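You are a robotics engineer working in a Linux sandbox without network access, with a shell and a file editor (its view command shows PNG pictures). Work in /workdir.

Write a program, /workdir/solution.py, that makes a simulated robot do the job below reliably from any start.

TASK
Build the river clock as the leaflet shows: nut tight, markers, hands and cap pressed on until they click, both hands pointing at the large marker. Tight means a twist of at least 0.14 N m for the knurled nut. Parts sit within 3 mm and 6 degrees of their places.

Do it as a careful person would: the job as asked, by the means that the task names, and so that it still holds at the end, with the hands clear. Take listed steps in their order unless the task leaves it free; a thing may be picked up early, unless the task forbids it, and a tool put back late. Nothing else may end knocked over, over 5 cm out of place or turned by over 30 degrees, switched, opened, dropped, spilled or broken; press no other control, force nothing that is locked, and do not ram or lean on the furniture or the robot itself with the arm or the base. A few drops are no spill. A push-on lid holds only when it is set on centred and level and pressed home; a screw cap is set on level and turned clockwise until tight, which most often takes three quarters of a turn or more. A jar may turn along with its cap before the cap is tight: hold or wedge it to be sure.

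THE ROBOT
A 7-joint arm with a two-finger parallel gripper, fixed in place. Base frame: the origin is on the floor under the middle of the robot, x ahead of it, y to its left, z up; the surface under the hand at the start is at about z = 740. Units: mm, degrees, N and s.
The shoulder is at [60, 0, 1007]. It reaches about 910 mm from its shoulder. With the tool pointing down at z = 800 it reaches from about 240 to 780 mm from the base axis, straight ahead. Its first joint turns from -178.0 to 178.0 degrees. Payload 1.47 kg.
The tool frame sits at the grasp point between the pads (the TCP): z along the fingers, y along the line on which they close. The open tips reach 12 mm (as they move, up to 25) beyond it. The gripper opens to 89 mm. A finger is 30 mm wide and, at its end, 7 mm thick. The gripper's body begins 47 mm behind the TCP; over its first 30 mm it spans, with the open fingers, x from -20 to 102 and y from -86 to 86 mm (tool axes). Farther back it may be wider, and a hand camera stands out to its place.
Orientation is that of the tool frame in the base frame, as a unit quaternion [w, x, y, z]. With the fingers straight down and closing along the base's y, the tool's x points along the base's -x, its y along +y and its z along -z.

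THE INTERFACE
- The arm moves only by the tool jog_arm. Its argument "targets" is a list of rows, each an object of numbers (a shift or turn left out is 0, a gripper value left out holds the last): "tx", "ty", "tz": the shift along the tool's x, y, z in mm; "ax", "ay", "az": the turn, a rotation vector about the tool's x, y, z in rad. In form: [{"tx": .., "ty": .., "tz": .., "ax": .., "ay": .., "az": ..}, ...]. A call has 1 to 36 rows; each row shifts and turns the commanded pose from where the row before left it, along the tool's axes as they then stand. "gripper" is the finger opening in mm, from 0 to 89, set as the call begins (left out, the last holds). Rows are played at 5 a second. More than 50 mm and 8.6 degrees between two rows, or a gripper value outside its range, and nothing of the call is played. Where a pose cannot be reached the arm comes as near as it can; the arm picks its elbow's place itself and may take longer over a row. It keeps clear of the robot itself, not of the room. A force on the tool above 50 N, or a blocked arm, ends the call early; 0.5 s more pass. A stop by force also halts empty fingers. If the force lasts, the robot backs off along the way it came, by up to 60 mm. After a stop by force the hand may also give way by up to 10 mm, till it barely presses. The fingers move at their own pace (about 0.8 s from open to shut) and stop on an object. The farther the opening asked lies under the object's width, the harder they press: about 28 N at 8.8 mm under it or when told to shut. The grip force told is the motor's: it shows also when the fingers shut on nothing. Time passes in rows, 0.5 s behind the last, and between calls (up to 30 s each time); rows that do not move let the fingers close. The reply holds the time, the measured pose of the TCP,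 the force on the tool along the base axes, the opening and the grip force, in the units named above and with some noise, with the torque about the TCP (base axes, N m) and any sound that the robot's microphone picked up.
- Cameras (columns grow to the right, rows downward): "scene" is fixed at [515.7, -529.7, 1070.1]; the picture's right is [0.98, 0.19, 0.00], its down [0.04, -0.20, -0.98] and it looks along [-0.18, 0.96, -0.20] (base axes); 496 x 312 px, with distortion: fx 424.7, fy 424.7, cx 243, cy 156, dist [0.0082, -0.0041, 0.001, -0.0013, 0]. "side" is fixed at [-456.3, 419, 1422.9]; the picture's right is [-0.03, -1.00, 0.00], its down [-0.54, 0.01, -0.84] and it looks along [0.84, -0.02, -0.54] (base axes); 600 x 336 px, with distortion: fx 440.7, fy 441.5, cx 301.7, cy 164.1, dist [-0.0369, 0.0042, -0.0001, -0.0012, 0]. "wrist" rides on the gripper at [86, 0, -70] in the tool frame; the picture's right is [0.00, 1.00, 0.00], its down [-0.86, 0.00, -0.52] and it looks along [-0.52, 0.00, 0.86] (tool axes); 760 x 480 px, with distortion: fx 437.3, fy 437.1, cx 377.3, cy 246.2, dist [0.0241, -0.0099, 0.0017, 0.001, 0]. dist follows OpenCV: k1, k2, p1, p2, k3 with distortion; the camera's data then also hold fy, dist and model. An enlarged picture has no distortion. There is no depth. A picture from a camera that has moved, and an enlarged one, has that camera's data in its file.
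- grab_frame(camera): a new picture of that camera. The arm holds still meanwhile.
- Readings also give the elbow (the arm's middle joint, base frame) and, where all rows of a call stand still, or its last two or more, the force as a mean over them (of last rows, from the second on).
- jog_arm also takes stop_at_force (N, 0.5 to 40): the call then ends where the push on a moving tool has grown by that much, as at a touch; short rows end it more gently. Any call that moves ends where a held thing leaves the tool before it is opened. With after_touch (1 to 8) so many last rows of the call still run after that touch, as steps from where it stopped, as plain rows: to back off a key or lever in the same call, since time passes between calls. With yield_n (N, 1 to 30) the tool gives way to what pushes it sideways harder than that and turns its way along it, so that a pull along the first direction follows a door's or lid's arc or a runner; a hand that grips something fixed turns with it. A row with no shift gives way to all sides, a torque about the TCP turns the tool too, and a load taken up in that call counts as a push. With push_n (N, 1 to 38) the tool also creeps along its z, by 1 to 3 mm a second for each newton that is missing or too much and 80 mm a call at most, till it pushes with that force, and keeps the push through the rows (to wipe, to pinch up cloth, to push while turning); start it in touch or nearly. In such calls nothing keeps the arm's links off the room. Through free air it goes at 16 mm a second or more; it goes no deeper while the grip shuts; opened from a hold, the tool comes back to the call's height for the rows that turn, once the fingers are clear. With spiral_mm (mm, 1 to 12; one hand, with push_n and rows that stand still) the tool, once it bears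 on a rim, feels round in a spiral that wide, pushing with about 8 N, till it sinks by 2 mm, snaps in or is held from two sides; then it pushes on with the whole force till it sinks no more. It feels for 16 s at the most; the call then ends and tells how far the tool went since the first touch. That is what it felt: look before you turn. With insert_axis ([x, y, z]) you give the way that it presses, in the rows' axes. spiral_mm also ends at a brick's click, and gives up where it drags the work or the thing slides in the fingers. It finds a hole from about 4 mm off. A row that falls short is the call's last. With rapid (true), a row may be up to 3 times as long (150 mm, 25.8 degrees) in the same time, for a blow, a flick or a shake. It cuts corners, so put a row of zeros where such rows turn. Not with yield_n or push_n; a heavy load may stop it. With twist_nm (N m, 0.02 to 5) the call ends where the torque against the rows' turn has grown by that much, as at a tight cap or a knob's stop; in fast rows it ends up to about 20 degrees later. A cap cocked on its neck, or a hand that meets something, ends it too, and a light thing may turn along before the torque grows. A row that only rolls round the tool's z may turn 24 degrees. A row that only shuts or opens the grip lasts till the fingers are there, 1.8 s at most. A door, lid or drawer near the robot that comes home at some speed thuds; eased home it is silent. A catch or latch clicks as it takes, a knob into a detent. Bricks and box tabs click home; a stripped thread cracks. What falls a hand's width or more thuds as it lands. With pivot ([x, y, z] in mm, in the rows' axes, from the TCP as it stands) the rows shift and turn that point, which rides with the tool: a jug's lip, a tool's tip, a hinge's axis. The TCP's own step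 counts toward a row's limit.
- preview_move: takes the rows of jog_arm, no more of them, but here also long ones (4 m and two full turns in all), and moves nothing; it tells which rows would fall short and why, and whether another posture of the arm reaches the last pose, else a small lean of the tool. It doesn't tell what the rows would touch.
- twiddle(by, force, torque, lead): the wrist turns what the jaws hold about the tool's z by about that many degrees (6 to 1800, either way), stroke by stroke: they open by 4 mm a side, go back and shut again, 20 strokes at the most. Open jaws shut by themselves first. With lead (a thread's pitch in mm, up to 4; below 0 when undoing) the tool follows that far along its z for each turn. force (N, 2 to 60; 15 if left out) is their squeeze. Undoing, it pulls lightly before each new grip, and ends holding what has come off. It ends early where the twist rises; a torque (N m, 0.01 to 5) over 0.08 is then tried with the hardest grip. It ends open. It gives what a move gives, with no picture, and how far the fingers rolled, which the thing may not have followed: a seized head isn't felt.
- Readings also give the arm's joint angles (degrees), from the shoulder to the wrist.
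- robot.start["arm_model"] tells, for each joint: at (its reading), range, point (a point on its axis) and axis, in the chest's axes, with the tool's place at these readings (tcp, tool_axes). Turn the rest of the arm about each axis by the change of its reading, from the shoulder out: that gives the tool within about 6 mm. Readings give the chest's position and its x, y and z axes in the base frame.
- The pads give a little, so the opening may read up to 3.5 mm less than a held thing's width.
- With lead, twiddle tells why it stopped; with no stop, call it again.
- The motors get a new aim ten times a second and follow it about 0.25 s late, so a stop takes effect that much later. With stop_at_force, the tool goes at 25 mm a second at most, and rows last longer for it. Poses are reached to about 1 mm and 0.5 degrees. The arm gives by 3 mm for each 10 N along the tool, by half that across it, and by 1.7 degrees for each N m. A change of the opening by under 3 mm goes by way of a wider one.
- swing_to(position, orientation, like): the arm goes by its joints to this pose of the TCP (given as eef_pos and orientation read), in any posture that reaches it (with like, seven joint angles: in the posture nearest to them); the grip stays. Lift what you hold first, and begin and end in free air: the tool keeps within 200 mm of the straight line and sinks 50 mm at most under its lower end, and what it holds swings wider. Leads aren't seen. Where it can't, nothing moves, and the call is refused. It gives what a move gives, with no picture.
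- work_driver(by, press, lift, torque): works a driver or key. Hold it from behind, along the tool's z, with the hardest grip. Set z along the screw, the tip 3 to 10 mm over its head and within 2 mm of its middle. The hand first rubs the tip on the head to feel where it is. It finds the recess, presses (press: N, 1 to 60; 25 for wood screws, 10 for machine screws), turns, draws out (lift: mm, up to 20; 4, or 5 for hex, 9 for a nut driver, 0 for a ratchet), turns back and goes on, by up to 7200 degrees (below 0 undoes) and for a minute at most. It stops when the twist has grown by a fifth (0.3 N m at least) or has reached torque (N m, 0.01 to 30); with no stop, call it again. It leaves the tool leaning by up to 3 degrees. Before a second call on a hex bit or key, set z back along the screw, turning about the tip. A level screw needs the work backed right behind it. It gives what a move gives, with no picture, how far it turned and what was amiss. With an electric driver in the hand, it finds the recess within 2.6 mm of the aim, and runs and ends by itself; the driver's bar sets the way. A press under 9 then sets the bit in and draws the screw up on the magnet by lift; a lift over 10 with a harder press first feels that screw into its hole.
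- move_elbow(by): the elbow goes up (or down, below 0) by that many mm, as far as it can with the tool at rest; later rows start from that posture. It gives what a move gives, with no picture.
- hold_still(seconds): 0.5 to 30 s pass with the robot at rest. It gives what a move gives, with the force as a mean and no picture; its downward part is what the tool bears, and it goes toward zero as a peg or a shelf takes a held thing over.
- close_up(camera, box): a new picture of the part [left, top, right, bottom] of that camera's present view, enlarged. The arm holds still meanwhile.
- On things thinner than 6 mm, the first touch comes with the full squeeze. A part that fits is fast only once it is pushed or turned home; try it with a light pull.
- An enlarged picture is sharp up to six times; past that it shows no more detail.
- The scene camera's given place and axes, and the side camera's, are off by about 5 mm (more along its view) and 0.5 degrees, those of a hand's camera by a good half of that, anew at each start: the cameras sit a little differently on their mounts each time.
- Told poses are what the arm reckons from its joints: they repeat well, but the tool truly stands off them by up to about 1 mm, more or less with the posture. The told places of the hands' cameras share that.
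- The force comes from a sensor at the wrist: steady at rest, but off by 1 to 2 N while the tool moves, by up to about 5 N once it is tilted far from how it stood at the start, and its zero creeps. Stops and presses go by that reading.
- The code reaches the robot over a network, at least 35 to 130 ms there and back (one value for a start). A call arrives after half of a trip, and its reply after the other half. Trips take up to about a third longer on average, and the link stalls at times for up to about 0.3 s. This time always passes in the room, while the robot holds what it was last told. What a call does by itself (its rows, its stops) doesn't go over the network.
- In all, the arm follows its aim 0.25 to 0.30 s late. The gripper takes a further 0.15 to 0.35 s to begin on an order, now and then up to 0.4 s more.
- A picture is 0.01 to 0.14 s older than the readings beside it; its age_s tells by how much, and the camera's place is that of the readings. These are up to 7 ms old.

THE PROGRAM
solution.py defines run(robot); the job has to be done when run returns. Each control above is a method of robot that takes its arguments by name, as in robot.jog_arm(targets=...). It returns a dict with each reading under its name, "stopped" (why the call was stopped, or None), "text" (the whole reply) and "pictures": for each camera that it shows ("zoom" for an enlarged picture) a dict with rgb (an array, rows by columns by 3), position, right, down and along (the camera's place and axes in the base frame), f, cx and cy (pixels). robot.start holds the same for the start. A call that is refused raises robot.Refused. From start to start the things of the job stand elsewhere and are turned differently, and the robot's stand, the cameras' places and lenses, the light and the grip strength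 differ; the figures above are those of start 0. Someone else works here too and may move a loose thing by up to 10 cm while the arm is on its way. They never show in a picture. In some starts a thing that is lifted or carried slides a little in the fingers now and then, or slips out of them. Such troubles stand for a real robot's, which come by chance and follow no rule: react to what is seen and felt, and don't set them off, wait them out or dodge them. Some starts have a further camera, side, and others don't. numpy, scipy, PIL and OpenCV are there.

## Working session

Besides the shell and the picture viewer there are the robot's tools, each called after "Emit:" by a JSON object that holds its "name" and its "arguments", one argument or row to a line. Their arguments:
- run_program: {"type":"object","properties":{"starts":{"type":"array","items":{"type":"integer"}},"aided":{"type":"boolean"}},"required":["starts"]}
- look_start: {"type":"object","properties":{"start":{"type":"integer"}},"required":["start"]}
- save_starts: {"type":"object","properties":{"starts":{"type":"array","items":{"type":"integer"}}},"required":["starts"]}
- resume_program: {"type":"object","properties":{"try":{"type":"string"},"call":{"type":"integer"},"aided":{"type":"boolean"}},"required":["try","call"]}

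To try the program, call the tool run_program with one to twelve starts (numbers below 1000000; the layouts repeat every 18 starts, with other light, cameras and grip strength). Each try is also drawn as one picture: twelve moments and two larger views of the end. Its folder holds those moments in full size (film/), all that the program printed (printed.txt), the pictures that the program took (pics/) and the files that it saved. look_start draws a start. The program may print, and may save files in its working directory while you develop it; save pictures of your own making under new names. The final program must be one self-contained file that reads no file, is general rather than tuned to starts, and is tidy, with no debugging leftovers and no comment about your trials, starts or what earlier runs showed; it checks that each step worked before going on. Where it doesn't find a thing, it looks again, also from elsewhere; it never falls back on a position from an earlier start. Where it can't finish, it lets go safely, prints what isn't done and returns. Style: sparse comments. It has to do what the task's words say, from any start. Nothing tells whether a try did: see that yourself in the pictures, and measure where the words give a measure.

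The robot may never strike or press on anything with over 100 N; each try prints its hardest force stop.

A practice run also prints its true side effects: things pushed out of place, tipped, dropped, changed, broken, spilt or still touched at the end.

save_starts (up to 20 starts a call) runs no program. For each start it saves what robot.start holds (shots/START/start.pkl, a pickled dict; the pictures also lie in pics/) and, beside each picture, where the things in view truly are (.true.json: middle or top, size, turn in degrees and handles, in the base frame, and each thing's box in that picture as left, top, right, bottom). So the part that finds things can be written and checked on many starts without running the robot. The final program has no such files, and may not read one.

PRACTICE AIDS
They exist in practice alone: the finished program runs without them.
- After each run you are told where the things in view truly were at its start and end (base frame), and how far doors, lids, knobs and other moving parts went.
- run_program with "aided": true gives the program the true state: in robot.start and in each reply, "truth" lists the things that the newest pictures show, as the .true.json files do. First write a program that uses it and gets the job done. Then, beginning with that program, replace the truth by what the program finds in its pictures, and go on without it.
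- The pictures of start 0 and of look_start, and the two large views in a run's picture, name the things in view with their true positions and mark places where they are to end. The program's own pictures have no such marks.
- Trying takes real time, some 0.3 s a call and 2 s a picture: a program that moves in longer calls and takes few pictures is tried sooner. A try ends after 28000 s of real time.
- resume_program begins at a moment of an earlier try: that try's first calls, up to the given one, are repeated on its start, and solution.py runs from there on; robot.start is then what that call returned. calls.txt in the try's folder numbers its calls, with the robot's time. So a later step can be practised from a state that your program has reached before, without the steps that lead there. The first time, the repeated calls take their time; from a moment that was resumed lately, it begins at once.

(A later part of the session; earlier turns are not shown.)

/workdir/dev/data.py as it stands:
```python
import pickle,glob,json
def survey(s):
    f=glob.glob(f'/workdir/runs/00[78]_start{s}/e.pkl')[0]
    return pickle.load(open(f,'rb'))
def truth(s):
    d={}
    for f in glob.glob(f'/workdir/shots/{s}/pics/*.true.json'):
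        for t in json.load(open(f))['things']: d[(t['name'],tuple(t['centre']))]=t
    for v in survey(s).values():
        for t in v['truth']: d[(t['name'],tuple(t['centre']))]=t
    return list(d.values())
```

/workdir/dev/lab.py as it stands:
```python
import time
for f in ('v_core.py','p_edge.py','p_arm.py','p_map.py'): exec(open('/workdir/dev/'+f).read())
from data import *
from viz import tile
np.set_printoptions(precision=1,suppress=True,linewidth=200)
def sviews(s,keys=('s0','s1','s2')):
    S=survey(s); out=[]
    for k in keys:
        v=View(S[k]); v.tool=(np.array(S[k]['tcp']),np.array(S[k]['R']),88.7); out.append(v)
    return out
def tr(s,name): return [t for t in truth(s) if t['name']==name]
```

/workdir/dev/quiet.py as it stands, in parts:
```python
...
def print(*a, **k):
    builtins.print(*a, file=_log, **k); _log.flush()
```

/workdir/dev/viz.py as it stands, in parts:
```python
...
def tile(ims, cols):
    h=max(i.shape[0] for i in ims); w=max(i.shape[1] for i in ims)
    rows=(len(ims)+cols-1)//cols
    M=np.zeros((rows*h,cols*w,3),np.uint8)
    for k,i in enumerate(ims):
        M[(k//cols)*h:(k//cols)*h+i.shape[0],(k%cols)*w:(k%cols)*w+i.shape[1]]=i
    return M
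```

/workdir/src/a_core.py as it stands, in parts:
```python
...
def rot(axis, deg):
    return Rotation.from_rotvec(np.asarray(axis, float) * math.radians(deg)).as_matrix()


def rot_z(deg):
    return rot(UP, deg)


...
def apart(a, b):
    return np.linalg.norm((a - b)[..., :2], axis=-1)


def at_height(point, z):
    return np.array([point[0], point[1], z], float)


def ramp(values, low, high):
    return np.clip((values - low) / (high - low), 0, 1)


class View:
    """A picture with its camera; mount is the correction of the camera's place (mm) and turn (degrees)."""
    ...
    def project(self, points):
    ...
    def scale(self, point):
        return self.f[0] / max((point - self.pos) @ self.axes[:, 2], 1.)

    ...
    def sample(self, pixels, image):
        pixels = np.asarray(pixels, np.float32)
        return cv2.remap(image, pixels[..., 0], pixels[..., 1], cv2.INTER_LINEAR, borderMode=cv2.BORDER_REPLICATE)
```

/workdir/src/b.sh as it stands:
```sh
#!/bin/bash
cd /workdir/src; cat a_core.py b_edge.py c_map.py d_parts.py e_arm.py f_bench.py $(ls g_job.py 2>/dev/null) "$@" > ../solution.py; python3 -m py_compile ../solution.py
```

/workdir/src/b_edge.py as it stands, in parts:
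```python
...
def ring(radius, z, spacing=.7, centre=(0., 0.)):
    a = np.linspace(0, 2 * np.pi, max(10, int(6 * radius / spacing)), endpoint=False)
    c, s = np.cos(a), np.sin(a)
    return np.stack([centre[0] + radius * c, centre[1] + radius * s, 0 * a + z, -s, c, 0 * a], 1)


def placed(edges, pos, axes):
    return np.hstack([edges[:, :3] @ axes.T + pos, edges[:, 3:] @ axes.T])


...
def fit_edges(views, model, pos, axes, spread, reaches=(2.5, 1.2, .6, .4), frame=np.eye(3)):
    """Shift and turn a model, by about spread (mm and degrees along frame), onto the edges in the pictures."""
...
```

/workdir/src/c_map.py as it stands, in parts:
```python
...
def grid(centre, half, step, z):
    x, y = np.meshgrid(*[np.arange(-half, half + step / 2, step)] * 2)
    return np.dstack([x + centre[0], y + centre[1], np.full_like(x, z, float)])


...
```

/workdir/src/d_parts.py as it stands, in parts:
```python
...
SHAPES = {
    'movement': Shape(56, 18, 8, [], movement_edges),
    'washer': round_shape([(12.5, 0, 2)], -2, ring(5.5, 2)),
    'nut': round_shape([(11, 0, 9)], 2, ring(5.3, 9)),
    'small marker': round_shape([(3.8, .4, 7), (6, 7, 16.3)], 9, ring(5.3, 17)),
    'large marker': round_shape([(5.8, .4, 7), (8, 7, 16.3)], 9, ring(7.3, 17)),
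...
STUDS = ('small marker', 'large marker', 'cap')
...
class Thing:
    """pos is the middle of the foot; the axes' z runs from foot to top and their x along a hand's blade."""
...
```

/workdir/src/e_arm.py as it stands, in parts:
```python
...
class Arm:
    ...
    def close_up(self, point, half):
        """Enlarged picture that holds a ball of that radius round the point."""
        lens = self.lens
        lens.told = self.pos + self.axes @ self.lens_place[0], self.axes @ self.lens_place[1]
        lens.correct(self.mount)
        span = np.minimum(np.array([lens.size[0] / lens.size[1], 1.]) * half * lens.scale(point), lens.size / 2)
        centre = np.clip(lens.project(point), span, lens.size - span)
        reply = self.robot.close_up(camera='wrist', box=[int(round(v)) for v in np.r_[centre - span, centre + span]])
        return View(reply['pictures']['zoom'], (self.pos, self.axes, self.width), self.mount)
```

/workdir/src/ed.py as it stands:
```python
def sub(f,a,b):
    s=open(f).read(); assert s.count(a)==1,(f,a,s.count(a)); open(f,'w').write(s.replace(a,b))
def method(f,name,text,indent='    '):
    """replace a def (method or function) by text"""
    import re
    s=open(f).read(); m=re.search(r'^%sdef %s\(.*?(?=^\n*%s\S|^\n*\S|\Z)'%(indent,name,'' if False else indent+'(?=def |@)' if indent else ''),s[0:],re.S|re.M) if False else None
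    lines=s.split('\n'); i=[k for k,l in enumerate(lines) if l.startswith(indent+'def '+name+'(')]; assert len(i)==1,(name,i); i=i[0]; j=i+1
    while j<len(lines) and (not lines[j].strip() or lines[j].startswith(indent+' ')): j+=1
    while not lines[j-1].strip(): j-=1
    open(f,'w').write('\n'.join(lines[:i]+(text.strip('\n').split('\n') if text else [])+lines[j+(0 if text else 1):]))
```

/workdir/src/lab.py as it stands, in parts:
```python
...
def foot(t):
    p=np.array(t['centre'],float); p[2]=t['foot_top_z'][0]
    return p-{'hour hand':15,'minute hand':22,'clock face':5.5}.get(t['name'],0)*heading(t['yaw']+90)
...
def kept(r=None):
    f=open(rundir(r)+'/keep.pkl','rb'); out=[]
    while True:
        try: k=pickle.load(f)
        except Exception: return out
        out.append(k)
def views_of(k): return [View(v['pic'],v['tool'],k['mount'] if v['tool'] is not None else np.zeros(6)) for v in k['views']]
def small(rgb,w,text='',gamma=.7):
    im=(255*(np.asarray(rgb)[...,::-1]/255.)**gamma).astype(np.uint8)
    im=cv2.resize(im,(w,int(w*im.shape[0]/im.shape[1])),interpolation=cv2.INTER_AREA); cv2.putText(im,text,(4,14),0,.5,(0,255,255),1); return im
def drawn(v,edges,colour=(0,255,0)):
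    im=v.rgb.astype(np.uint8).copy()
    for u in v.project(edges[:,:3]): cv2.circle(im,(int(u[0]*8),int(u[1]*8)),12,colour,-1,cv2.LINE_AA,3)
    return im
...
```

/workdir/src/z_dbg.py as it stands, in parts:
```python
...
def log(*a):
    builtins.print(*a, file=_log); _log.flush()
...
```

```bash
cd /workdir/dev; for f in x_face.py e7.py e8.py e9.py e10.py e11.py x_common.py; do echo "#### $f"; cat $f; done
```

```text
#### x_face.py
def true_face(robot):
    c, yaw, tilt, z = now(robot, 'clock face')[0]
    return np.array(c) - 5.5 * heading(yaw + 90), yaw, tilt, z
def pinch_pose(edge, axes_face, az, dip, width, side, depth, gap=0.):
    """Tool pose whose lower pad lies `gap` under the face's lower edge point, `depth` from its tip."""
    R = axes_face @ sideways(az + 180, dip, side)
    up = R[:, 1] * np.sign(R[2, 1])
    return edge + up * (width / 2 - gap) + R[:, 2] * (depth - tip_reach(width)), R
def pick_face(arm, c, fyaw, az, side, depth=21., dz=1., drift=1.):
    F = rot_z(fyaw); base = np.r_[c[:2], 764. + dz]
    r = min(85., 74. / math.cos(math.radians(az - 270)))
    axis = heading(fyaw - 12); pivot = base + 60 * heading(fyaw + 78)
    def pose(tilt, dip, w, gap=0.):
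        T = rot(axis, -tilt)
        return pinch_pose(pivot + T @ (base + F @ heading(az) * (r - drift * tilt) - pivot), T @ F, az, dip - tilt, w, side, depth, gap)
    p, R = pose(0, 32, 36, 2.)
    back = heading(fyaw + az) * 40
    arm.grip(36)
    log('swing', arm.swing(p + back + [0, 0, 130], R))
    arm.move(p + back + [0, 0, 25], R, rest=1)
    arm.move(p + back, R, rest=2, stop_at_force=6.)
    arm.move(p, R, rest=2, stop_at_force=6.)
    arm.jog([pose(0, 32, 36)] + [pose(t, 32 - 2 * t, 36) for t in (2, 4, 6, 8)], rest=1, turn=5)
    arm.grip(22)
    arm.jog([pose(12, 14.5, 22)], rest=1, turn=5)
    arm.grip(0, rest=3)
    T = rot(axis, -14); centre = pivot + T @ (base - F @ heading(az) * drift * 12 - pivot)
    hold = arm.axes.T @ (centre - arm.pos)
    arm.shift([0, 0, 20], step=8)
    arm.move(np.r_[arm.aim[0][:2], 850], sideways(fyaw + az + 180, 0, side), step=10, turn=3, rest=3)
    t = true_face(arm.robot)
    log('hold', hold, 'true', arm.axes.T @ (t[0] - arm.pos), t[1] - fyaw, t[2:])
    return hold
#### e7.py
def run(robot):
    arm = Arm(robot); arm.mount = np.array([-0.6738, -1.5214, 1.0824, 0.2219, 0.4065, -0.2575])
    J, jyaw = np.array([377.8, 492.5, 752]), -44.7
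    az, side = 262, 1
    R = sideways(jyaw + az + 180, 0, side); P = np.array([314.5, 445.1, 801.])
    arm.move(P + [0, 0, 12], R)
    edge = P + R[:, 2] * 5 - [0, 0, 7]
    def pose(z, dip, w, back=0):
        return pinch_pose(np.r_[edge[:2], z] - R[:, 2] * back, rot_z(jyaw), az, dip, w, side, 20.)
    arm.jog([pose(803, 0, 14), pose(800, 7, 14)], rest=1, stop_at_force=5., turn=2)
    log(now(robot, 'clock face')); keep('a', spy(robot, J + [-30, -30, 35], 70))
    arm.grip(21)
    log(now(robot, 'clock face'), now(robot, 'clock movement')); keep('b', spy(robot, J + [-30, -30, 35], 70))
    arm.jog([pose(793, 10, 21, 12)], rest=1, stop_at_force=5.)
    log(now(robot, 'clock face'), now(robot, 'clock movement')); keep('c', spy(robot, J + [-30, -30, 35], 70))
    arm.jog([pose(791, 12, 21, 22)], rest=1, stop_at_force=5.)
    log(now(robot, 'clock face'), now(robot, 'clock movement')); keep('d', spy(robot, J + [-30, -30, 35], 70))
    arm.jog([pose(797, 12, 21, 35), pose(880, 12, 21, 40)], rest=1)
    log(now(robot, 'clock face'), now(robot, 'clock movement')); keep('e', spy(robot, J + [-30, -30, 35], 70))
    az = arm.kin.azimuth(J)
    for k, dy in enumerate((0, 90, -90)):
        yaw = near_yaw(jyaw, 90, az) + dy
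        p, R = view_pose(J + [0, 0, 32], yaw, 120)
        if k == 0: arm.swing(p, R)
        goto(arm, p, yaw, gripper=89.); keep('top%d' % k, arm.look(), mount=arm.mount)
#### e8.py
def run(robot):
    arm = Arm(robot); arm.mount = np.array([-0.6738, -1.5214, 1.0824, 0.2219, 0.4065, -0.2575])
    J, jyaw = np.array([377.8, 492.5, 752]), -44.7
    yaw = jyaw + 90
    S = measure(arm, SHAFT, J, yaw, 24, 50, 'shaft', h=60, gripper=60.)
    W = measure(arm, MODELS['washer'], [609, 173, 766], 57, 22, 1, 'washer', turns=(-70, 0), safe=880, gripper=36.)
    off = take(arm, W, 57, 25, -2)
    keep('wh', arm.close_up(arm.pos + arm.axes @ off, 20), mount=arm.mount, pos=arm.pos, axes=arm.axes)
    R = upright(yaw); T = S - R @ off
    goto(arm, T + [0, 0, 74], yaw, safe=880); keep('wo', arm.close_up(S + [0, 0, 62], 26), mount=arm.mount, pos=arm.pos, axes=arm.axes)
    arm.move(T + [0, 0, 30], step=5, rest=2, stop_at_force=3.)
    log('washer z', (arm.pos + arm.axes @ off)[2]); keep('wd', spy(robot, S + [0, 0, 40], 28))
    arm.grip(36); arm.shift([0, 0, 60]); log(now(robot, 'washer'))
    N = measure(arm, MODELS['nut'], [520, 394, 740], yaw, 20, 5, 'nut', turns=(-70, 0), safe=880, gripper=34.)
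    off = take(arm, N, yaw, 22, 1.5)
    keep('nh', arm.close_up(arm.pos + arm.axes @ (off - [0, 0, 5]), 20), mount=arm.mount, pos=arm.pos, axes=arm.axes)
    T = S - R @ off
    goto(arm, T + [0, 0, 74], yaw, safe=880); keep('no', arm.close_up(S + [0, 0, 66], 26), mount=arm.mount, pos=arm.pos, axes=arm.axes)
    arm.move(T + [0, 0, 30], step=5, rest=2, stop_at_force=3.)
    log('nut z', (arm.pos + arm.axes @ off)[2], now(robot, 'knurled nut')); keep('nd', spy(robot, S + [0, 0, 40], 28))
    log('STATE', S, off)
#### e9.py
JOINTS = True
def run(robot):
    arm = Arm(robot); arm.mount = np.array([-0.6738, -1.5214, 1.0824, 0.2219, 0.4065, -0.2575])
    S = np.array([377.8, 492.63, 751.61])
    arm.read(robot.twiddle(by=900, force=20, torque=.22, lead=1.)); log(arm.reply['text'][-300:], list(arm.reply)); arm.aim = arm.pos, arm.axes
    log(now(robot, 'knurled nut'), now(robot, 'clock movement'), now(robot, 'clock face'))
    keep('a', spy(robot, S + [0, 0, 40], 28))
    arm.grip(0); arm.jog([], rest=3)
    for k in range(4):
        arm.jog([(arm.aim[0], rot_z(-4) @ arm.aim[1])], turn=2, rest=3, twist_nm=.3); log(bearing(arm.axes[:, 0]))
    log(now(robot, 'knurled nut'), now(robot, 'clock movement'), now(robot, 'clock face'))
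    arm.grip(34); arm.shift([0, 0, 70])
    log(now(robot, 'knurled nut'), now(robot, 'clock movement'), now(robot, 'clock face'))
#### e10.py
def run(robot):
    arm = Arm(robot); arm.mount = np.array([-0.6738, -1.5214, 1.0824, 0.2219, 0.4065, -0.2575])
    S = np.array([377.9, 492.6, 751.61]); yaw = 45.3
    arm.move([377.9, 492.6, 812.8], rest=2, step=25)
    arm.grip(0)
    for k in range(12):
        arm.jog([(arm.aim[0], rot_z(-8) @ arm.aim[1])], turn=4, rest=2); log(bearing(arm.axes[:, 0]))
        if arm.torque[2] > .24: break
    log(now(robot, 'knurled nut'), now(robot, 'clock movement'), now(robot, 'clock face'))
    arm.grip(34); arm.shift([0, 0, 70])
    c, fyaw = fit_face(arm, np.array([378.5, 492.5, 784]), -47, (yaw + 90, yaw))
    R = upright(yaw)
    for kind, P, a, err, spiral in (('small', [341, 328, 740], 0, [0, 0], 0), ('small', [397, 321, 740], 180, [1.2, 1.2], 1), ('small', [421, 153, 740], 270, [.9, 0], 0), ('large', [436, 348, 740], 90, [0, 0], 1)):
        M = measure(arm, MODELS[kind], P, yaw, 20, 9, 'mk%d_' % a, turns=(-60, 0), safe=860, gripper=28., zs=.1)
        off = take(arm, M, yaw, 12, 9)
        T = c + 62 * heading(fyaw + a) - R @ off + R @ [*err, 0]
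        goto(arm, T + [0, 0, 4], yaw, safe=860)
        keep('over%d' % a, arm.close_up(arm.pos + arm.axes @ off, 20), mount=arm.mount, pos=arm.pos, axes=arm.axes)
        if spiral:
            arm.jog([], rest=4, push_n=22., spiral_mm=3.)
        else:
            arm.move(T - [0, 0, 12], step=2, stop_at_force=3.); log('depth', (T - arm.pos)[2])
            arm.shift([0, 0, -12], step=1, stop_at_force=20.)
        log('depth', (T - arm.pos)[2], arm.reply.keys() - set(_STD), now(robot, kind + ' hour marker'))
        arm.jog([], rest=2)
        arm.grip(26); arm.shift([0, 0, 60])
    log('STATE', c, fyaw)
#### e11.py
def run(robot):
    arm = Arm(robot); arm.mount = np.array([-0.6738, -1.5214, 1.0824, 0.2219, 0.4065, -0.2575])
    yaw = 43.5
    S = np.array([378.46, 492.04, 751.39])
    R = upright(yaw)
    for kind, name, M, a in (('hour', 'hour hand', [678.46, 352.33, 740.05], 149), ('minute', 'minute hand', [570.74, 319.96, 739.68], 44), ('cap', 'center cap', [541.21, 358.02, 740], 44)):
        M = np.array(M); goto(arm, M + [0, 0, 64], a, safe=860, gripper=28.)
        off = take(arm, M, a, 14, 1.5)
        T = S - R @ off
        goto(arm, T + [0, 0, 71], yaw, safe=860)
        arm.move(T + [0, 0, 40], step=4, stop_at_force=2.5); log('touch', (arm.pos - T)[2])
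        for k in range(10):
            arm.shift([0, 0, -1], rest=2); log('height', (arm.pos - T)[2].round(1))
        log(now(robot, name))
        arm.aim = arm.pos, arm.aim[1]
        arm.shift([0, 0, 1], rest=3)
        if kind == 'minute':
            arm.jog([(arm.aim[0], rot_z(8) @ arm.aim[1])], turn=2, rest=2); log(now(robot, name), now(robot, 'clock movement'))
            arm.jog([(arm.aim[0], rot_z(-8) @ arm.aim[1])], turn=2, rest=2); log(now(robot, name), now(robot, 'clock movement'))
            arm.shift([0, 0, 2], rest=3); log(now(robot, name), now(robot, 'clock movement'))
            arm.shift([0, 0, -2], rest=3)
        arm.grip(26); arm.shift([0, 0, 60])
        log(now(robot, name))
    for a, name in ((270, 'small hour marker'),):
        P = np.array([378, 493.4, 793.]) + 62 * heading(-45.8 + a)
        goto(arm, P + [0, 0, 32], yaw, safe=865, gripper=1.)
        arm.shift([0, 0, -20], step=1, stop_at_force=28.); arm.jog([], rest=2); arm.shift([0, 0, 30])
#### x_common.py
def view_pose(target, yaw, h):
    R = upright(yaw)
    return np.array(target, float) + [0, 0, h] - R @ [86 - (h + 70) * .55, 0, 0], R
def goto(arm, pos, yaw, safe=None, rest=2, **o):
    """upright travel, turning the way joint 7 allows"""
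    pos = np.array(pos, float); p0, R0 = arm.aim
    z = max(p0[2], pos[2], safe or 0)
    y0 = bearing(R0[:, 0]); a0 = arm.kin.azimuth(p0); a1 = arm.kin.azimuth(pos)
    turn = a1 - a0 + wrap(yaw - a1) - wrap(y0 - a0)
    A, B = np.r_[p0[:2], z], np.r_[pos[:2], z]
    n = max(1, math.ceil(abs(turn) / 8), math.ceil(np.linalg.norm(B - A) / 40))
    poses = ([(A, R0)] if z > p0[2] + .1 else []) + [(A + (B - A) * k / n, upright(y0 + turn * k / n)) for k in range(1, n + 1)]
    if z > pos[2] + .1: poses.append((pos, upright(yaw)))
    return arm.jog(poses, turn=8.5, step=45, rest=rest, **o)
BOARD = outline([(-100, -94.6), (100, -94.6), (100, 100.4), (-100, 100.4)], 0, 6)
def near_yaw(yaw, period, to):
    return to + wrap(yaw - to, period)
def now(robot, name):
    t = [x for x in robot.grab_frame(camera='wrist').get('truth', []) + robot.grab_frame(camera='scene').get('truth', []) if x['name'] == name]
    return sorted(set((tuple(x['centre']), x['yaw'], x['tilt'], tuple(x['foot_top_z'])) for x in t))
SHAFT = turned([(5, 33, 43.5), (3, 45, 54), (2, 54, 63), (1.1, 63, 68)], spacing=.4)
MODELS = dict(washer=turned([(12.5, 0, 2)], 5.5), nut=turned([(11, 0, 9)], 5), small=turned([(3.8, 0, 7), (6, 7, 17)]), large=turned([(5.8, 0, 7), (8, 7, 17)]), cap=turned([(6, 0, 9.5)]),
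              hour=turned([(8, 0, 8)], 3.2), minute=turned([(7, 0, 8)], 2.2))
def measure(arm, model, P, yaw, half, mid, name, turns=(70, 0), h=75, zs=.3, **o):
    vs = []; P = np.array(P, float)
    for dy in turns:
        goto(arm, P + [0, 0, h + mid], yaw + dy, **o); vs.append(arm.close_up(P + [0, 0, mid], half)); keep(name + str(dy), vs[-1], mount=arm.mount)
    x, q = fit_edges(vs, model, level_frame, [*P, 0], (2.5, 1.2, .6, .4), np.array([5, 5, zs, .01]))
    log('measured', name, x[:3], round(q, 2)); KEEP[name + '0']['x'] = x; keep(name + '0', vs[-1], mount=arm.mount, x=x)
    return x[:3]
def take(arm, P, yaw, width, tip, rise=60, dz=1., squeeze=0.):
    """P = foot of part; tip = height of finger tips over the foot"""
    arm.move(P + [0, 0, tip + tip_reach(width) + dz], upright(yaw), step=25, rest=2, stop_at_force=8.)
    arm.grip(squeeze); off = arm.axes.T @ (P - arm.pos); log('off', off); off[1] = 0
    arm.shift([0, 0, rise], rest=1)
    return off
def fit_face(arm, c, fyaw, yaws, h=110):
    obs = []
    for y in yaws:
        p, R = view_pose(c, y, h); goto(arm, p, y, gripper=89.); v = arm.look()
        o = [(i, spot(v, P)) for i, P in enumerate(c + DOTS @ rot_z(fyaw).T)]; o = [x for x in o if x[1] is not None]
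        obs.append((v, [x[0] for x in o], np.array([x[1] for x in o])))
        r = least_squares(lambda x: np.concatenate([(v.project(x[:3] + DOTS[i] @ rot_z(x[3]).T) - uv).ravel() for v, i, uv in obs[-1:]]), np.r_[c, fyaw], loss='soft_l1', f_scale=.3)
        log('face', y, len(o), r.x, np.sqrt(np.mean(r.fun ** 2)))
    r = least_squares(lambda x: np.concatenate([(v.project(x[:3] + DOTS[i] @ rot_z(x[3]).T) - uv).ravel() for v, i, uv in obs]), np.r_[c, fyaw], loss='soft_l1', f_scale=.3)
    return r.x[:3], r.x[3]
```

```bash
cd /workdir/src; python3 - <<'E'
from lab import *
ims=[]
for r in ('023_start9','023_start15','023_start14','023_start22'):
    for k in kept(r):
        if k['name']=='stud':
            T=min(k['truth'],key=lambda t:apart(foot(t),k['guess'][0]))
            ims.append(small(k['views'][-1]['pic']['rgb'],300,r[9:]+' '+T['name'][:6]+' %.0f'%apart(foot(T),k['guess'][0])))
cv2.imwrite('/workdir/m1.png',tile(ims,5)); print(len(ims)); print(T)
E
cat ../dev/viz.py | head -30
```

```text
20
{'name': 'small hour marker', 'centre': [522.0, 150.0, 748.0], 'size': [12.0, 12.0, 17.0], 'yaw': 9.0, 'tilt': 0, 'foot_top_z': [740.0, 757.0]}
import numpy as np, cv2, pickle
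def proj(p, P):
    P = np.asarray(P, float)
    A = np.array([p['right'], p['down'], p['along']], float)
    q = (P - np.array(p['position'])) @ A.T
    x, y = q[..., 0] / q[..., 2], q[..., 1] / q[..., 2]
    if p.get('dist') is not None:
        k1, k2, p1, p2, k3 = p['dist']; r2 = x * x + y * y
        d = 1 + k1 * r2 + k2 * r2 * r2
        x, y = x * d + 2 * p1 * x * y + p2 * (r2 + 2 * x * x), y * d + p1 * (r2 + 2 * y * y) + 2 * p2 * x * y
    return np.stack([p['cx'] + p['f'] * x, p['cy'] + p.get('fy', p['f']) * y], -1)
def rect(p, o, ex, ey, xr, yr, s, grid=10, gain=1.0):
    xs = np.arange(xr[0], xr[1], 1 / s); ys = np.arange(yr[0], yr[1], 1 / s)
    X, Y = np.meshgrid(xs, ys)
    P = np.array(o) + X[..., None] * np.array(ex) + Y[..., None] * np.array(ey)
    uv = proj(p, P).astype(np.float32)
    im = cv2.remap(np.ascontiguousarray(p['rgb'][..., ::-1]), uv[..., 0], uv[..., 1], cv2.INTER_CUBIC)
    if gain != 1: im = (255 * (im / 255.) ** gain).astype(np.uint8)
    if grid:
        ov = im.copy()
        for x in range(int(np.ceil(xr[0] / grid)) * grid, xr[1], grid):
            u = int(round((x - xr[0]) * s)); cv2.line(ov, (u, 0), (u, im.shape[0]), (0, 255, 0), 1); cv2.putText(im, str(x), (u + 1, 10), 0, .35, (255, 255, 0), 1)
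        for y in range(int(np.ceil(yr[0] / grid)) * grid, yr[1], grid):
            v = int(round((y - yr[0]) * s)); cv2.line(ov, (0, v), (im.shape[1], v), (0, 255, 0), 1); cv2.putText(im, str(y), (1, v - 2), 0, .35, (255, 255, 0), 1)
        im = cv2.addWeighted(im, .75, ov, .25, 0)
    return im
def tile(ims, cols):
    h=max(i.shape[0] for i in ims); w=max(i.shape[1] for i in ims)
    rows=(len(ims)+cols-1)//cols
    M=np.zeros((rows*h,cols*w,3),np.uint8)
```

View /workdir/m1.png

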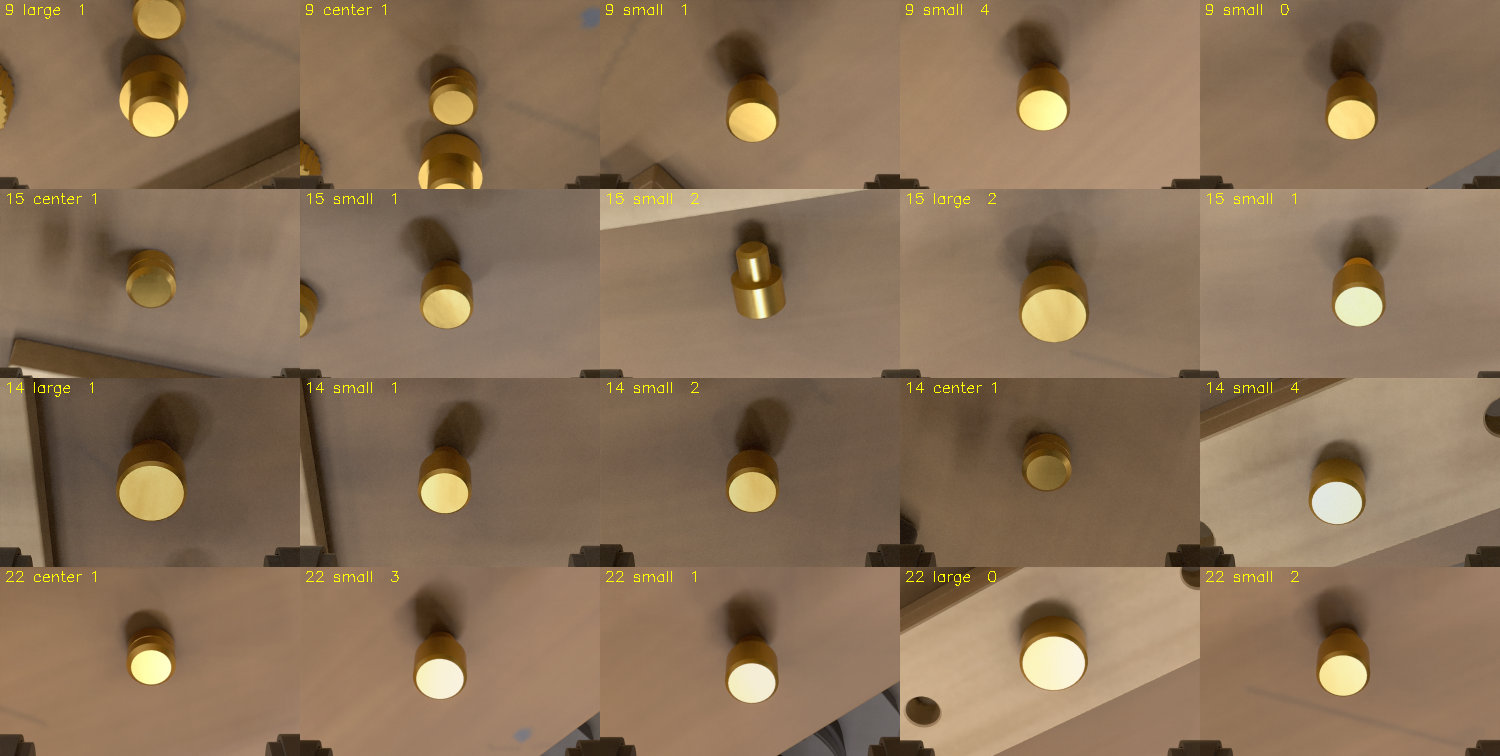

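```bash
cd /workdir/src; python3 - <<'E'
from lab import *
ims=[]
for r in ('023_start9','023_start15','023_start14','023_start16','022_start0'):
    for k in kept(r):
        if k['name']=='stud':
            v=views_of(k)[0]
            logs=np.log(cv2.GaussianBlur(v.rgb,(0,0),2)+4); y=logs[...,0]*.3+logs[...,1]*.7-logs[...,2]; y=y-np.median(y)
            im=cv2.applyColorMap(np.clip(y*200+50,0,255).astype(np.uint8),cv2.COLORMAP_TURBO)[...,::-1]
            ims.append(small(im,250,r[9:],1))
            if r=='022_start0': ims.append(small(v.rgb,250,r[9:],1))
cv2.imwrite('/workdir/m1.png',tile(ims,6)); print(len(ims))
E
```

```text
36
```

View /workdir/m1.png

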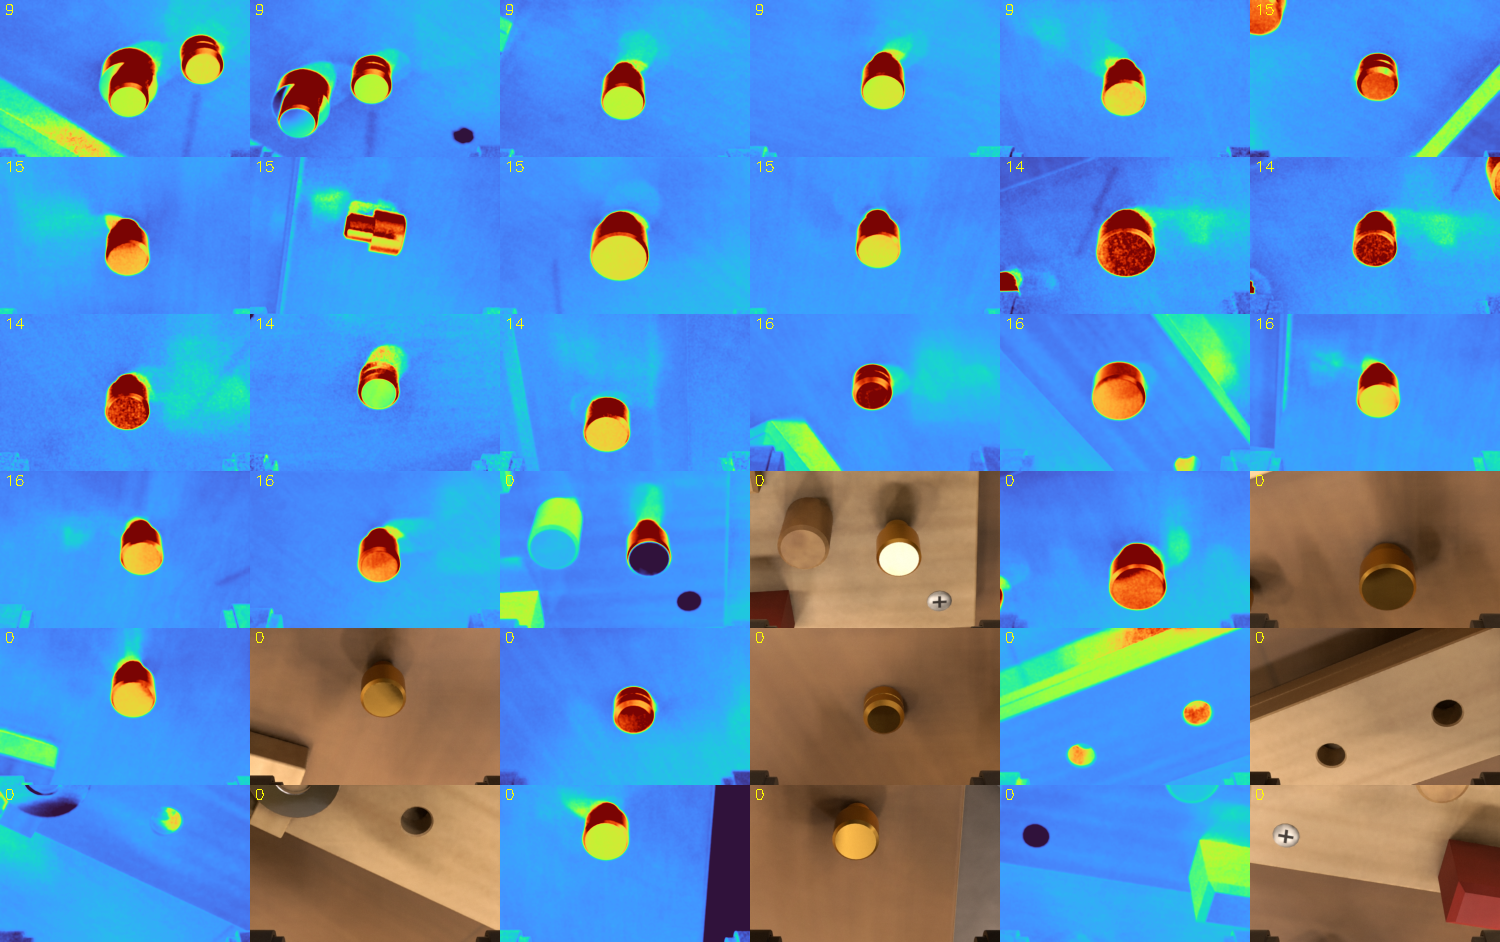

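```bash
cd /workdir/src; cat >> d_parts.py <<'E'


def brass_mask(view):
    """+1 on brass and -1 off it, at a quarter of the picture's size."""
    logs = np.log(cv2.GaussianBlur(view.rgb, (0, 0), 2)[::4, ::4] + 4)
    yellow = logs @ np.float32([.3, .7, -1])
    mask = ramp(yellow - np.median(yellow), .2, .5)
    reach = 2 * int(2 * view.scale(view.target)) + 1
    glare = ramp(logs[..., 1] - np.median(logs[..., 1]), .3, .5) * ramp(logs[..., 1], 5.1, 5.3)
    return 2 * np.maximum(mask, glare * cv2.dilate(mask, np.ones((reach, reach), np.uint8))) - 1


def match_outline(views, masks, guess, reach):
    """Shift a brass part to where its outline covers most brass; gives that area in mm2 and the outline's own."""
    places, covered, area = grid(guess.pos, reach, .5, guess.pos[2]), 0, 0
    for view, mask in zip(views, masks):
        outline, anchor = np.zeros((81, 81), np.uint8), view.project(guess.pos)
        for radius, low, high in SHAPES[guess.kind].sections:
            rims = placed(np.vstack([ring(radius, low), ring(radius, high)]), guess.pos, guess.axes)[:, :3]
            cv2.fillConvexPoly(outline, cv2.convexHull(((view.project(rims) - anchor) * 4 + 640).astype(np.int32)), 255, cv2.LINE_AA, 4)
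        kernel = outline * np.float32(16 / 255 / view.scale(guess.pos) ** 2 / len(views))
        covered += view.sample(view.project(places) / 4, cv2.filter2D(mask, -1, kernel, borderType=cv2.BORDER_CONSTANT))
        area += kernel.sum()
    guess.pos = places[np.unravel_index(covered.argmax(), covered.shape)]
    return float(covered.max()), area


def lying(kind, middle, floor, yaw):
    """A marker rests on its head, with the peg a little lower."""
    shape = SHAPES[kind]
    axes = rot_z(yaw) @ rot([0, 1, 0], 90)
    return Thing(kind, at_height(middle, floor + shape.width / 2) - axes[:, 2] * shape.height / 2, axes)


def identify(views, kinds, place, floors, reach=12):
    """Which brass part is near the place, and how it stands or lies."""
    masks, matches = [brass_mask(v) for v in views], []
    for kind in kinds:
        for floor in floors:
            poses = [[Thing(kind, at_height(place, floor))]]
            if kind != 'nut':
                poses += [[Thing(kind, at_height(place, floor + SHAPES[kind].height + .7), rot([1, 0, 0], 180))],
                          [lying(kind, place, floor, yaw) for yaw in range(0, 360, 15)]]
            matches += [max(((*match_outline(views, masks, g, reach), g) for g in group), key=lambda m: m[0]) for group in poses]
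    results = []
    for covered, area, thing in sorted(matches, key=lambda m: -m[0])[:4]:
        spread = [2, 2, .7, 0, 0, 0 if abs(thing.axes[2, 2]) > .9 else 8]
        fit = fit_edges(views, SHAPES[thing.kind].edges, thing.pos, thing.axes, spread, (1.2, .6, .4))
        results.append((covered / max(m[0] for m in matches) + fit.share, covered / area, fit, thing))
    return results
E
python3 - <<'E'
import sys; sys.path.insert(0,'/workdir/src')
from ed import *
sub('e_arm.py',"        return View(reply['pictures']['zoom'], (self.pos, self.axes, self.width), self.mount)","        view = View(reply['pictures']['zoom'], (self.pos, self.axes, self.width), self.mount)\n        view.target = point\n        return view")
E
cat > t6.py <<'E'
from lab import *
ims=[]
for r in sys.argv[1:]:
    for k in kept(r):
        if k['name'] in('stud','nut'):
            V=views_of(k); g=k['guess'][0]
            for v in V: v.target=g
            T=min(k['truth'],key=lambda t:apart(foot(t),g)); t0=time.time()
            fl=[750,757] if T['foot_top_z'][0]==750 else [g[2]]
            R=identify(V,STUDS if k['name']=='stud' else ['nut'],g,fl); R.sort(key=lambda r:-r[0])
            f=R[0][2]; mid=f.pos+f.axes[:,2]*SHAPES[R[0][3].kind].height/2
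            print(r[4:],T['name'][:6],T['tilt'],'err',mid-T['centre'],'|',' '.join('%s%+.0f %.2f/%.2f/%.2f'%(t.kind[:3],t.axes[2,2],a,b,f.share) for a,b,f,t in R),'%.1fs'%(time.time()-t0))
            for v in V[-1:]: ims.append(small(drawn(v,placed(SHAPES[R[0][3].kind].edges((v.pos-f.pos)@f.axes),f.pos,f.axes))[100:380,160:600],300,T['name'][:6]))
cv2.imwrite('/workdir/m1.png',tile(ims[:25],5))
E
python3 t6.py 023_start9 023_start15 023_start14 023_start22 022_start0
```

```text
start9 knurle 0 err [ 0.   0.3 -0.2] | nut+1 1.84/0.73/0.84 0.1s
start9 large  180 err [0.4 0.1 0.3] | lar-1 1.84/0.83/0.84 lar+0 1.58/0.75/0.61 lar+1 1.52/0.66/0.55 sma+0 1.47/0.87/0.61 0.7s
start9 center 0 err [-0.1  0.2 -0.6] | cap+1 1.83/0.70/0.83 cap-1 1.73/0.69/0.83 cap+0 1.61/0.72/0.70 sma+0 1.43/0.48/0.67 0.6s
start9 small  0 err [0.8 0.2 0.5] | sma+1 1.80/0.77/0.80 cap+0 1.37/0.70/0.68 cap+1 1.25/0.61/0.57 sma-1 1.24/0.64/0.56 0.6s
start9 small  0 err [0.2 0.1 0.2] | sma+1 1.73/0.86/0.73 cap+0 1.35/0.76/0.67 cap+1 1.21/0.67/0.53 sma-1 1.19/0.73/0.50 0.6s
start9 small  0 err [0.6 0.1 0.4] | sma+1 1.72/0.85/0.72 cap+0 1.34/0.76/0.65 sma-1 1.31/0.73/0.61 cap+1 1.28/0.68/0.59 0.6s
start15 center 0 err [-0.5  0.4 -1.1] | cap+1 1.82/0.77/0.82 cap-1 1.77/0.75/0.88 cap+0 1.65/0.80/0.75 sma+0 1.35/0.50/0.65 0.6s
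start15 small  0 err [-0.4  0.5  0. ] | sma+1 1.75/0.86/0.75 sma+0 1.37/0.69/0.67 sma-1 1.35/0.76/0.63 cap+1 1.34/0.72/0.62 0.6s
start15 knurle 0 err [-0.4  0.2 -0. ] | nut+1 1.80/0.74/0.80 0.1s
start15 small  90 err [-0.7  0.4 -0. ] | sma+0 1.70/0.89/0.70 cap+1 1.58/0.79/0.71 cap+0 1.56/0.85/0.72 cap-1 1.51/0.79/0.71 0.5s
start15 large  0 err [-0.4  0.7  0.3] | lar+1 1.84/0.79/0.84 lar+0 1.40/0.70/0.60 sma+0 1.37/0.85/0.64 sma+1 1.24/0.89/0.52 0.6s
start15 small  0 err [-0.  -0.6  0.5] | sma+1 1.82/0.84/0.82 cap+0 1.34/0.74/0.66 cap+1 1.28/0.65/0.60 sma-1 1.22/0.70/0.54 0.6s
start14 large  0 err [0.1 1.  0. ] | lar+1 1.81/0.75/0.81 lar+0 1.55/0.64/0.75 lar-1 1.47/0.68/0.74 sma+0 1.43/0.78/0.73 0.6s
start14 small  0 err [0.2 0.4 0.6] | sma+1 1.84/0.87/0.84 sma-1 1.44/0.74/0.75 cap+1 1.41/0.70/0.70 cap+0 1.38/0.81/0.68 0.6s
start14 knurle 0 err [-0.3  1.   0.3] | nut+1 1.76/0.69/0.76 0.1s
start14 small  0 err [-0.3  0.6  0.1] | sma+1 1.81/0.73/0.81 cap+1 1.49/0.62/0.74 cap+0 1.47/0.71/0.72 sma+0 1.44/0.57/0.73 0.6s
start14 center 0 err [ 0.1  0.2 -1. ] | cap+1 1.85/0.61/0.85 cap-1 1.73/0.58/0.85 cap+0 1.66/0.60/0.80 sma+0 1.49/0.41/0.78 0.7s
start14 small  0 err [0.1 0.  0.2] | sma+1 1.78/0.77/0.78 cap+1 1.70/0.85/0.74 cap-1 1.62/0.83/0.77 cap+0 1.59/0.85/0.75 1.1s
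start22 center 0 err [ 0.2  0.2 -1.6] | cap+1 1.86/0.78/0.86 cap-1 1.76/0.75/0.87 cap+0 1.43/0.77/0.55 sma+0 1.16/0.56/0.40 0.6s
start22 small  0 err [ 1.3 -0.3  0.3] | sma+1 1.71/0.83/0.71 cap+0 1.17/0.77/0.47 sma-1 1.11/0.71/0.41 cap+1 1.09/0.66/0.40 0.7s
start22 small  0 err [0.7 0.2 0.7] | sma+1 1.74/0.83/0.74 cap+0 1.18/0.74/0.49 sma-1 1.12/0.71/0.43 cap+1 1.06/0.67/0.36 0.6s
start22 large  0 err [ 1.1 -0.2  0.7] | lar+1 1.74/0.81/0.74 lar+0 1.24/0.79/0.44 lar+0 1.11/0.70/0.37 sma+1 0.92/0.98/0.16 1.2s
start22 small  0 err [1.1 0.7 0.6] | sma+1 1.70/0.85/0.70 cap+0 1.21/0.76/0.52 cap+1 1.13/0.67/0.44 sma-1 1.12/0.72/0.44 0.8s
start22 knurle 0 err [0.9 0.9 0.3] | nut+1 1.70/0.73/0.70 0.1s
start0 small  0 err [ 1.  -0.3 -0.2] | sma+1 1.70/0.76/0.70 cap+0 1.22/0.78/0.48 cap+1 1.17/0.64/0.44 sma-1 1.14/0.67/0.43 0.8s
start0 large  0 err [ 0.7 -0.1 -0.3] | lar+1 1.78/0.84/0.78 lar+0 1.31/0.75/0.49 lar-1 1.25/0.78/0.50 sma+1 1.14/0.99/0.39 0.7s
start0 small  0 err [-0.2 -0.7 -0.2] | sma+1 1.65/0.83/0.65 cap+0 1.25/0.79/0.52 sma-1 1.23/0.74/0.50 cap+1 1.20/0.69/0.48 0.6s
start0 knurle 0 err [0.2 0.1 0.2] | nut+1 1.72/0.70/0.72 0.1s
start0 center 0 err [ 1.2  0.4 -1.7] | cap+1 1.64/0.78/0.64 cap-1 1.60/0.75/0.72 cap+0 1.57/0.77/0.69 sma+0 1.28/0.60/0.49 0.6s
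start0 drille 0 err [41.9  9.9  8.8] | cap+1 2.28/-0.27/0.34 sma+0 2.17/-0.24/0.36 cap-1 2.09/-0.27/0.30 cap+0 1.40/-0.17/0.40 0.6s
start0 washer 0 err [-31.2  21.7  -1.5] | sma-1 1.60/-0.67/0.23 cap+1 1.59/-0.63/0.22 cap-1 1.47/-0.63/0.21 cap+0 1.22/-0.57/0.22 0.7s
start0 small  0 err [-0.2 -0.6 -0.3] | sma+1 1.61/0.75/0.61 cap+0 1.39/0.76/0.58 sma-1 1.32/0.75/0.51 cap+1 1.28/0.68/0.49 0.6s
start0 clock  0 err [ 84.9  42.9 -16.8] | cap-1 1.53/-0.72/0.33 sma-1 1.47/-0.67/0.35 sma+0 1.43/-0.60/0.33 cap+0 1.31/-0.69/0.31 0.6s
```

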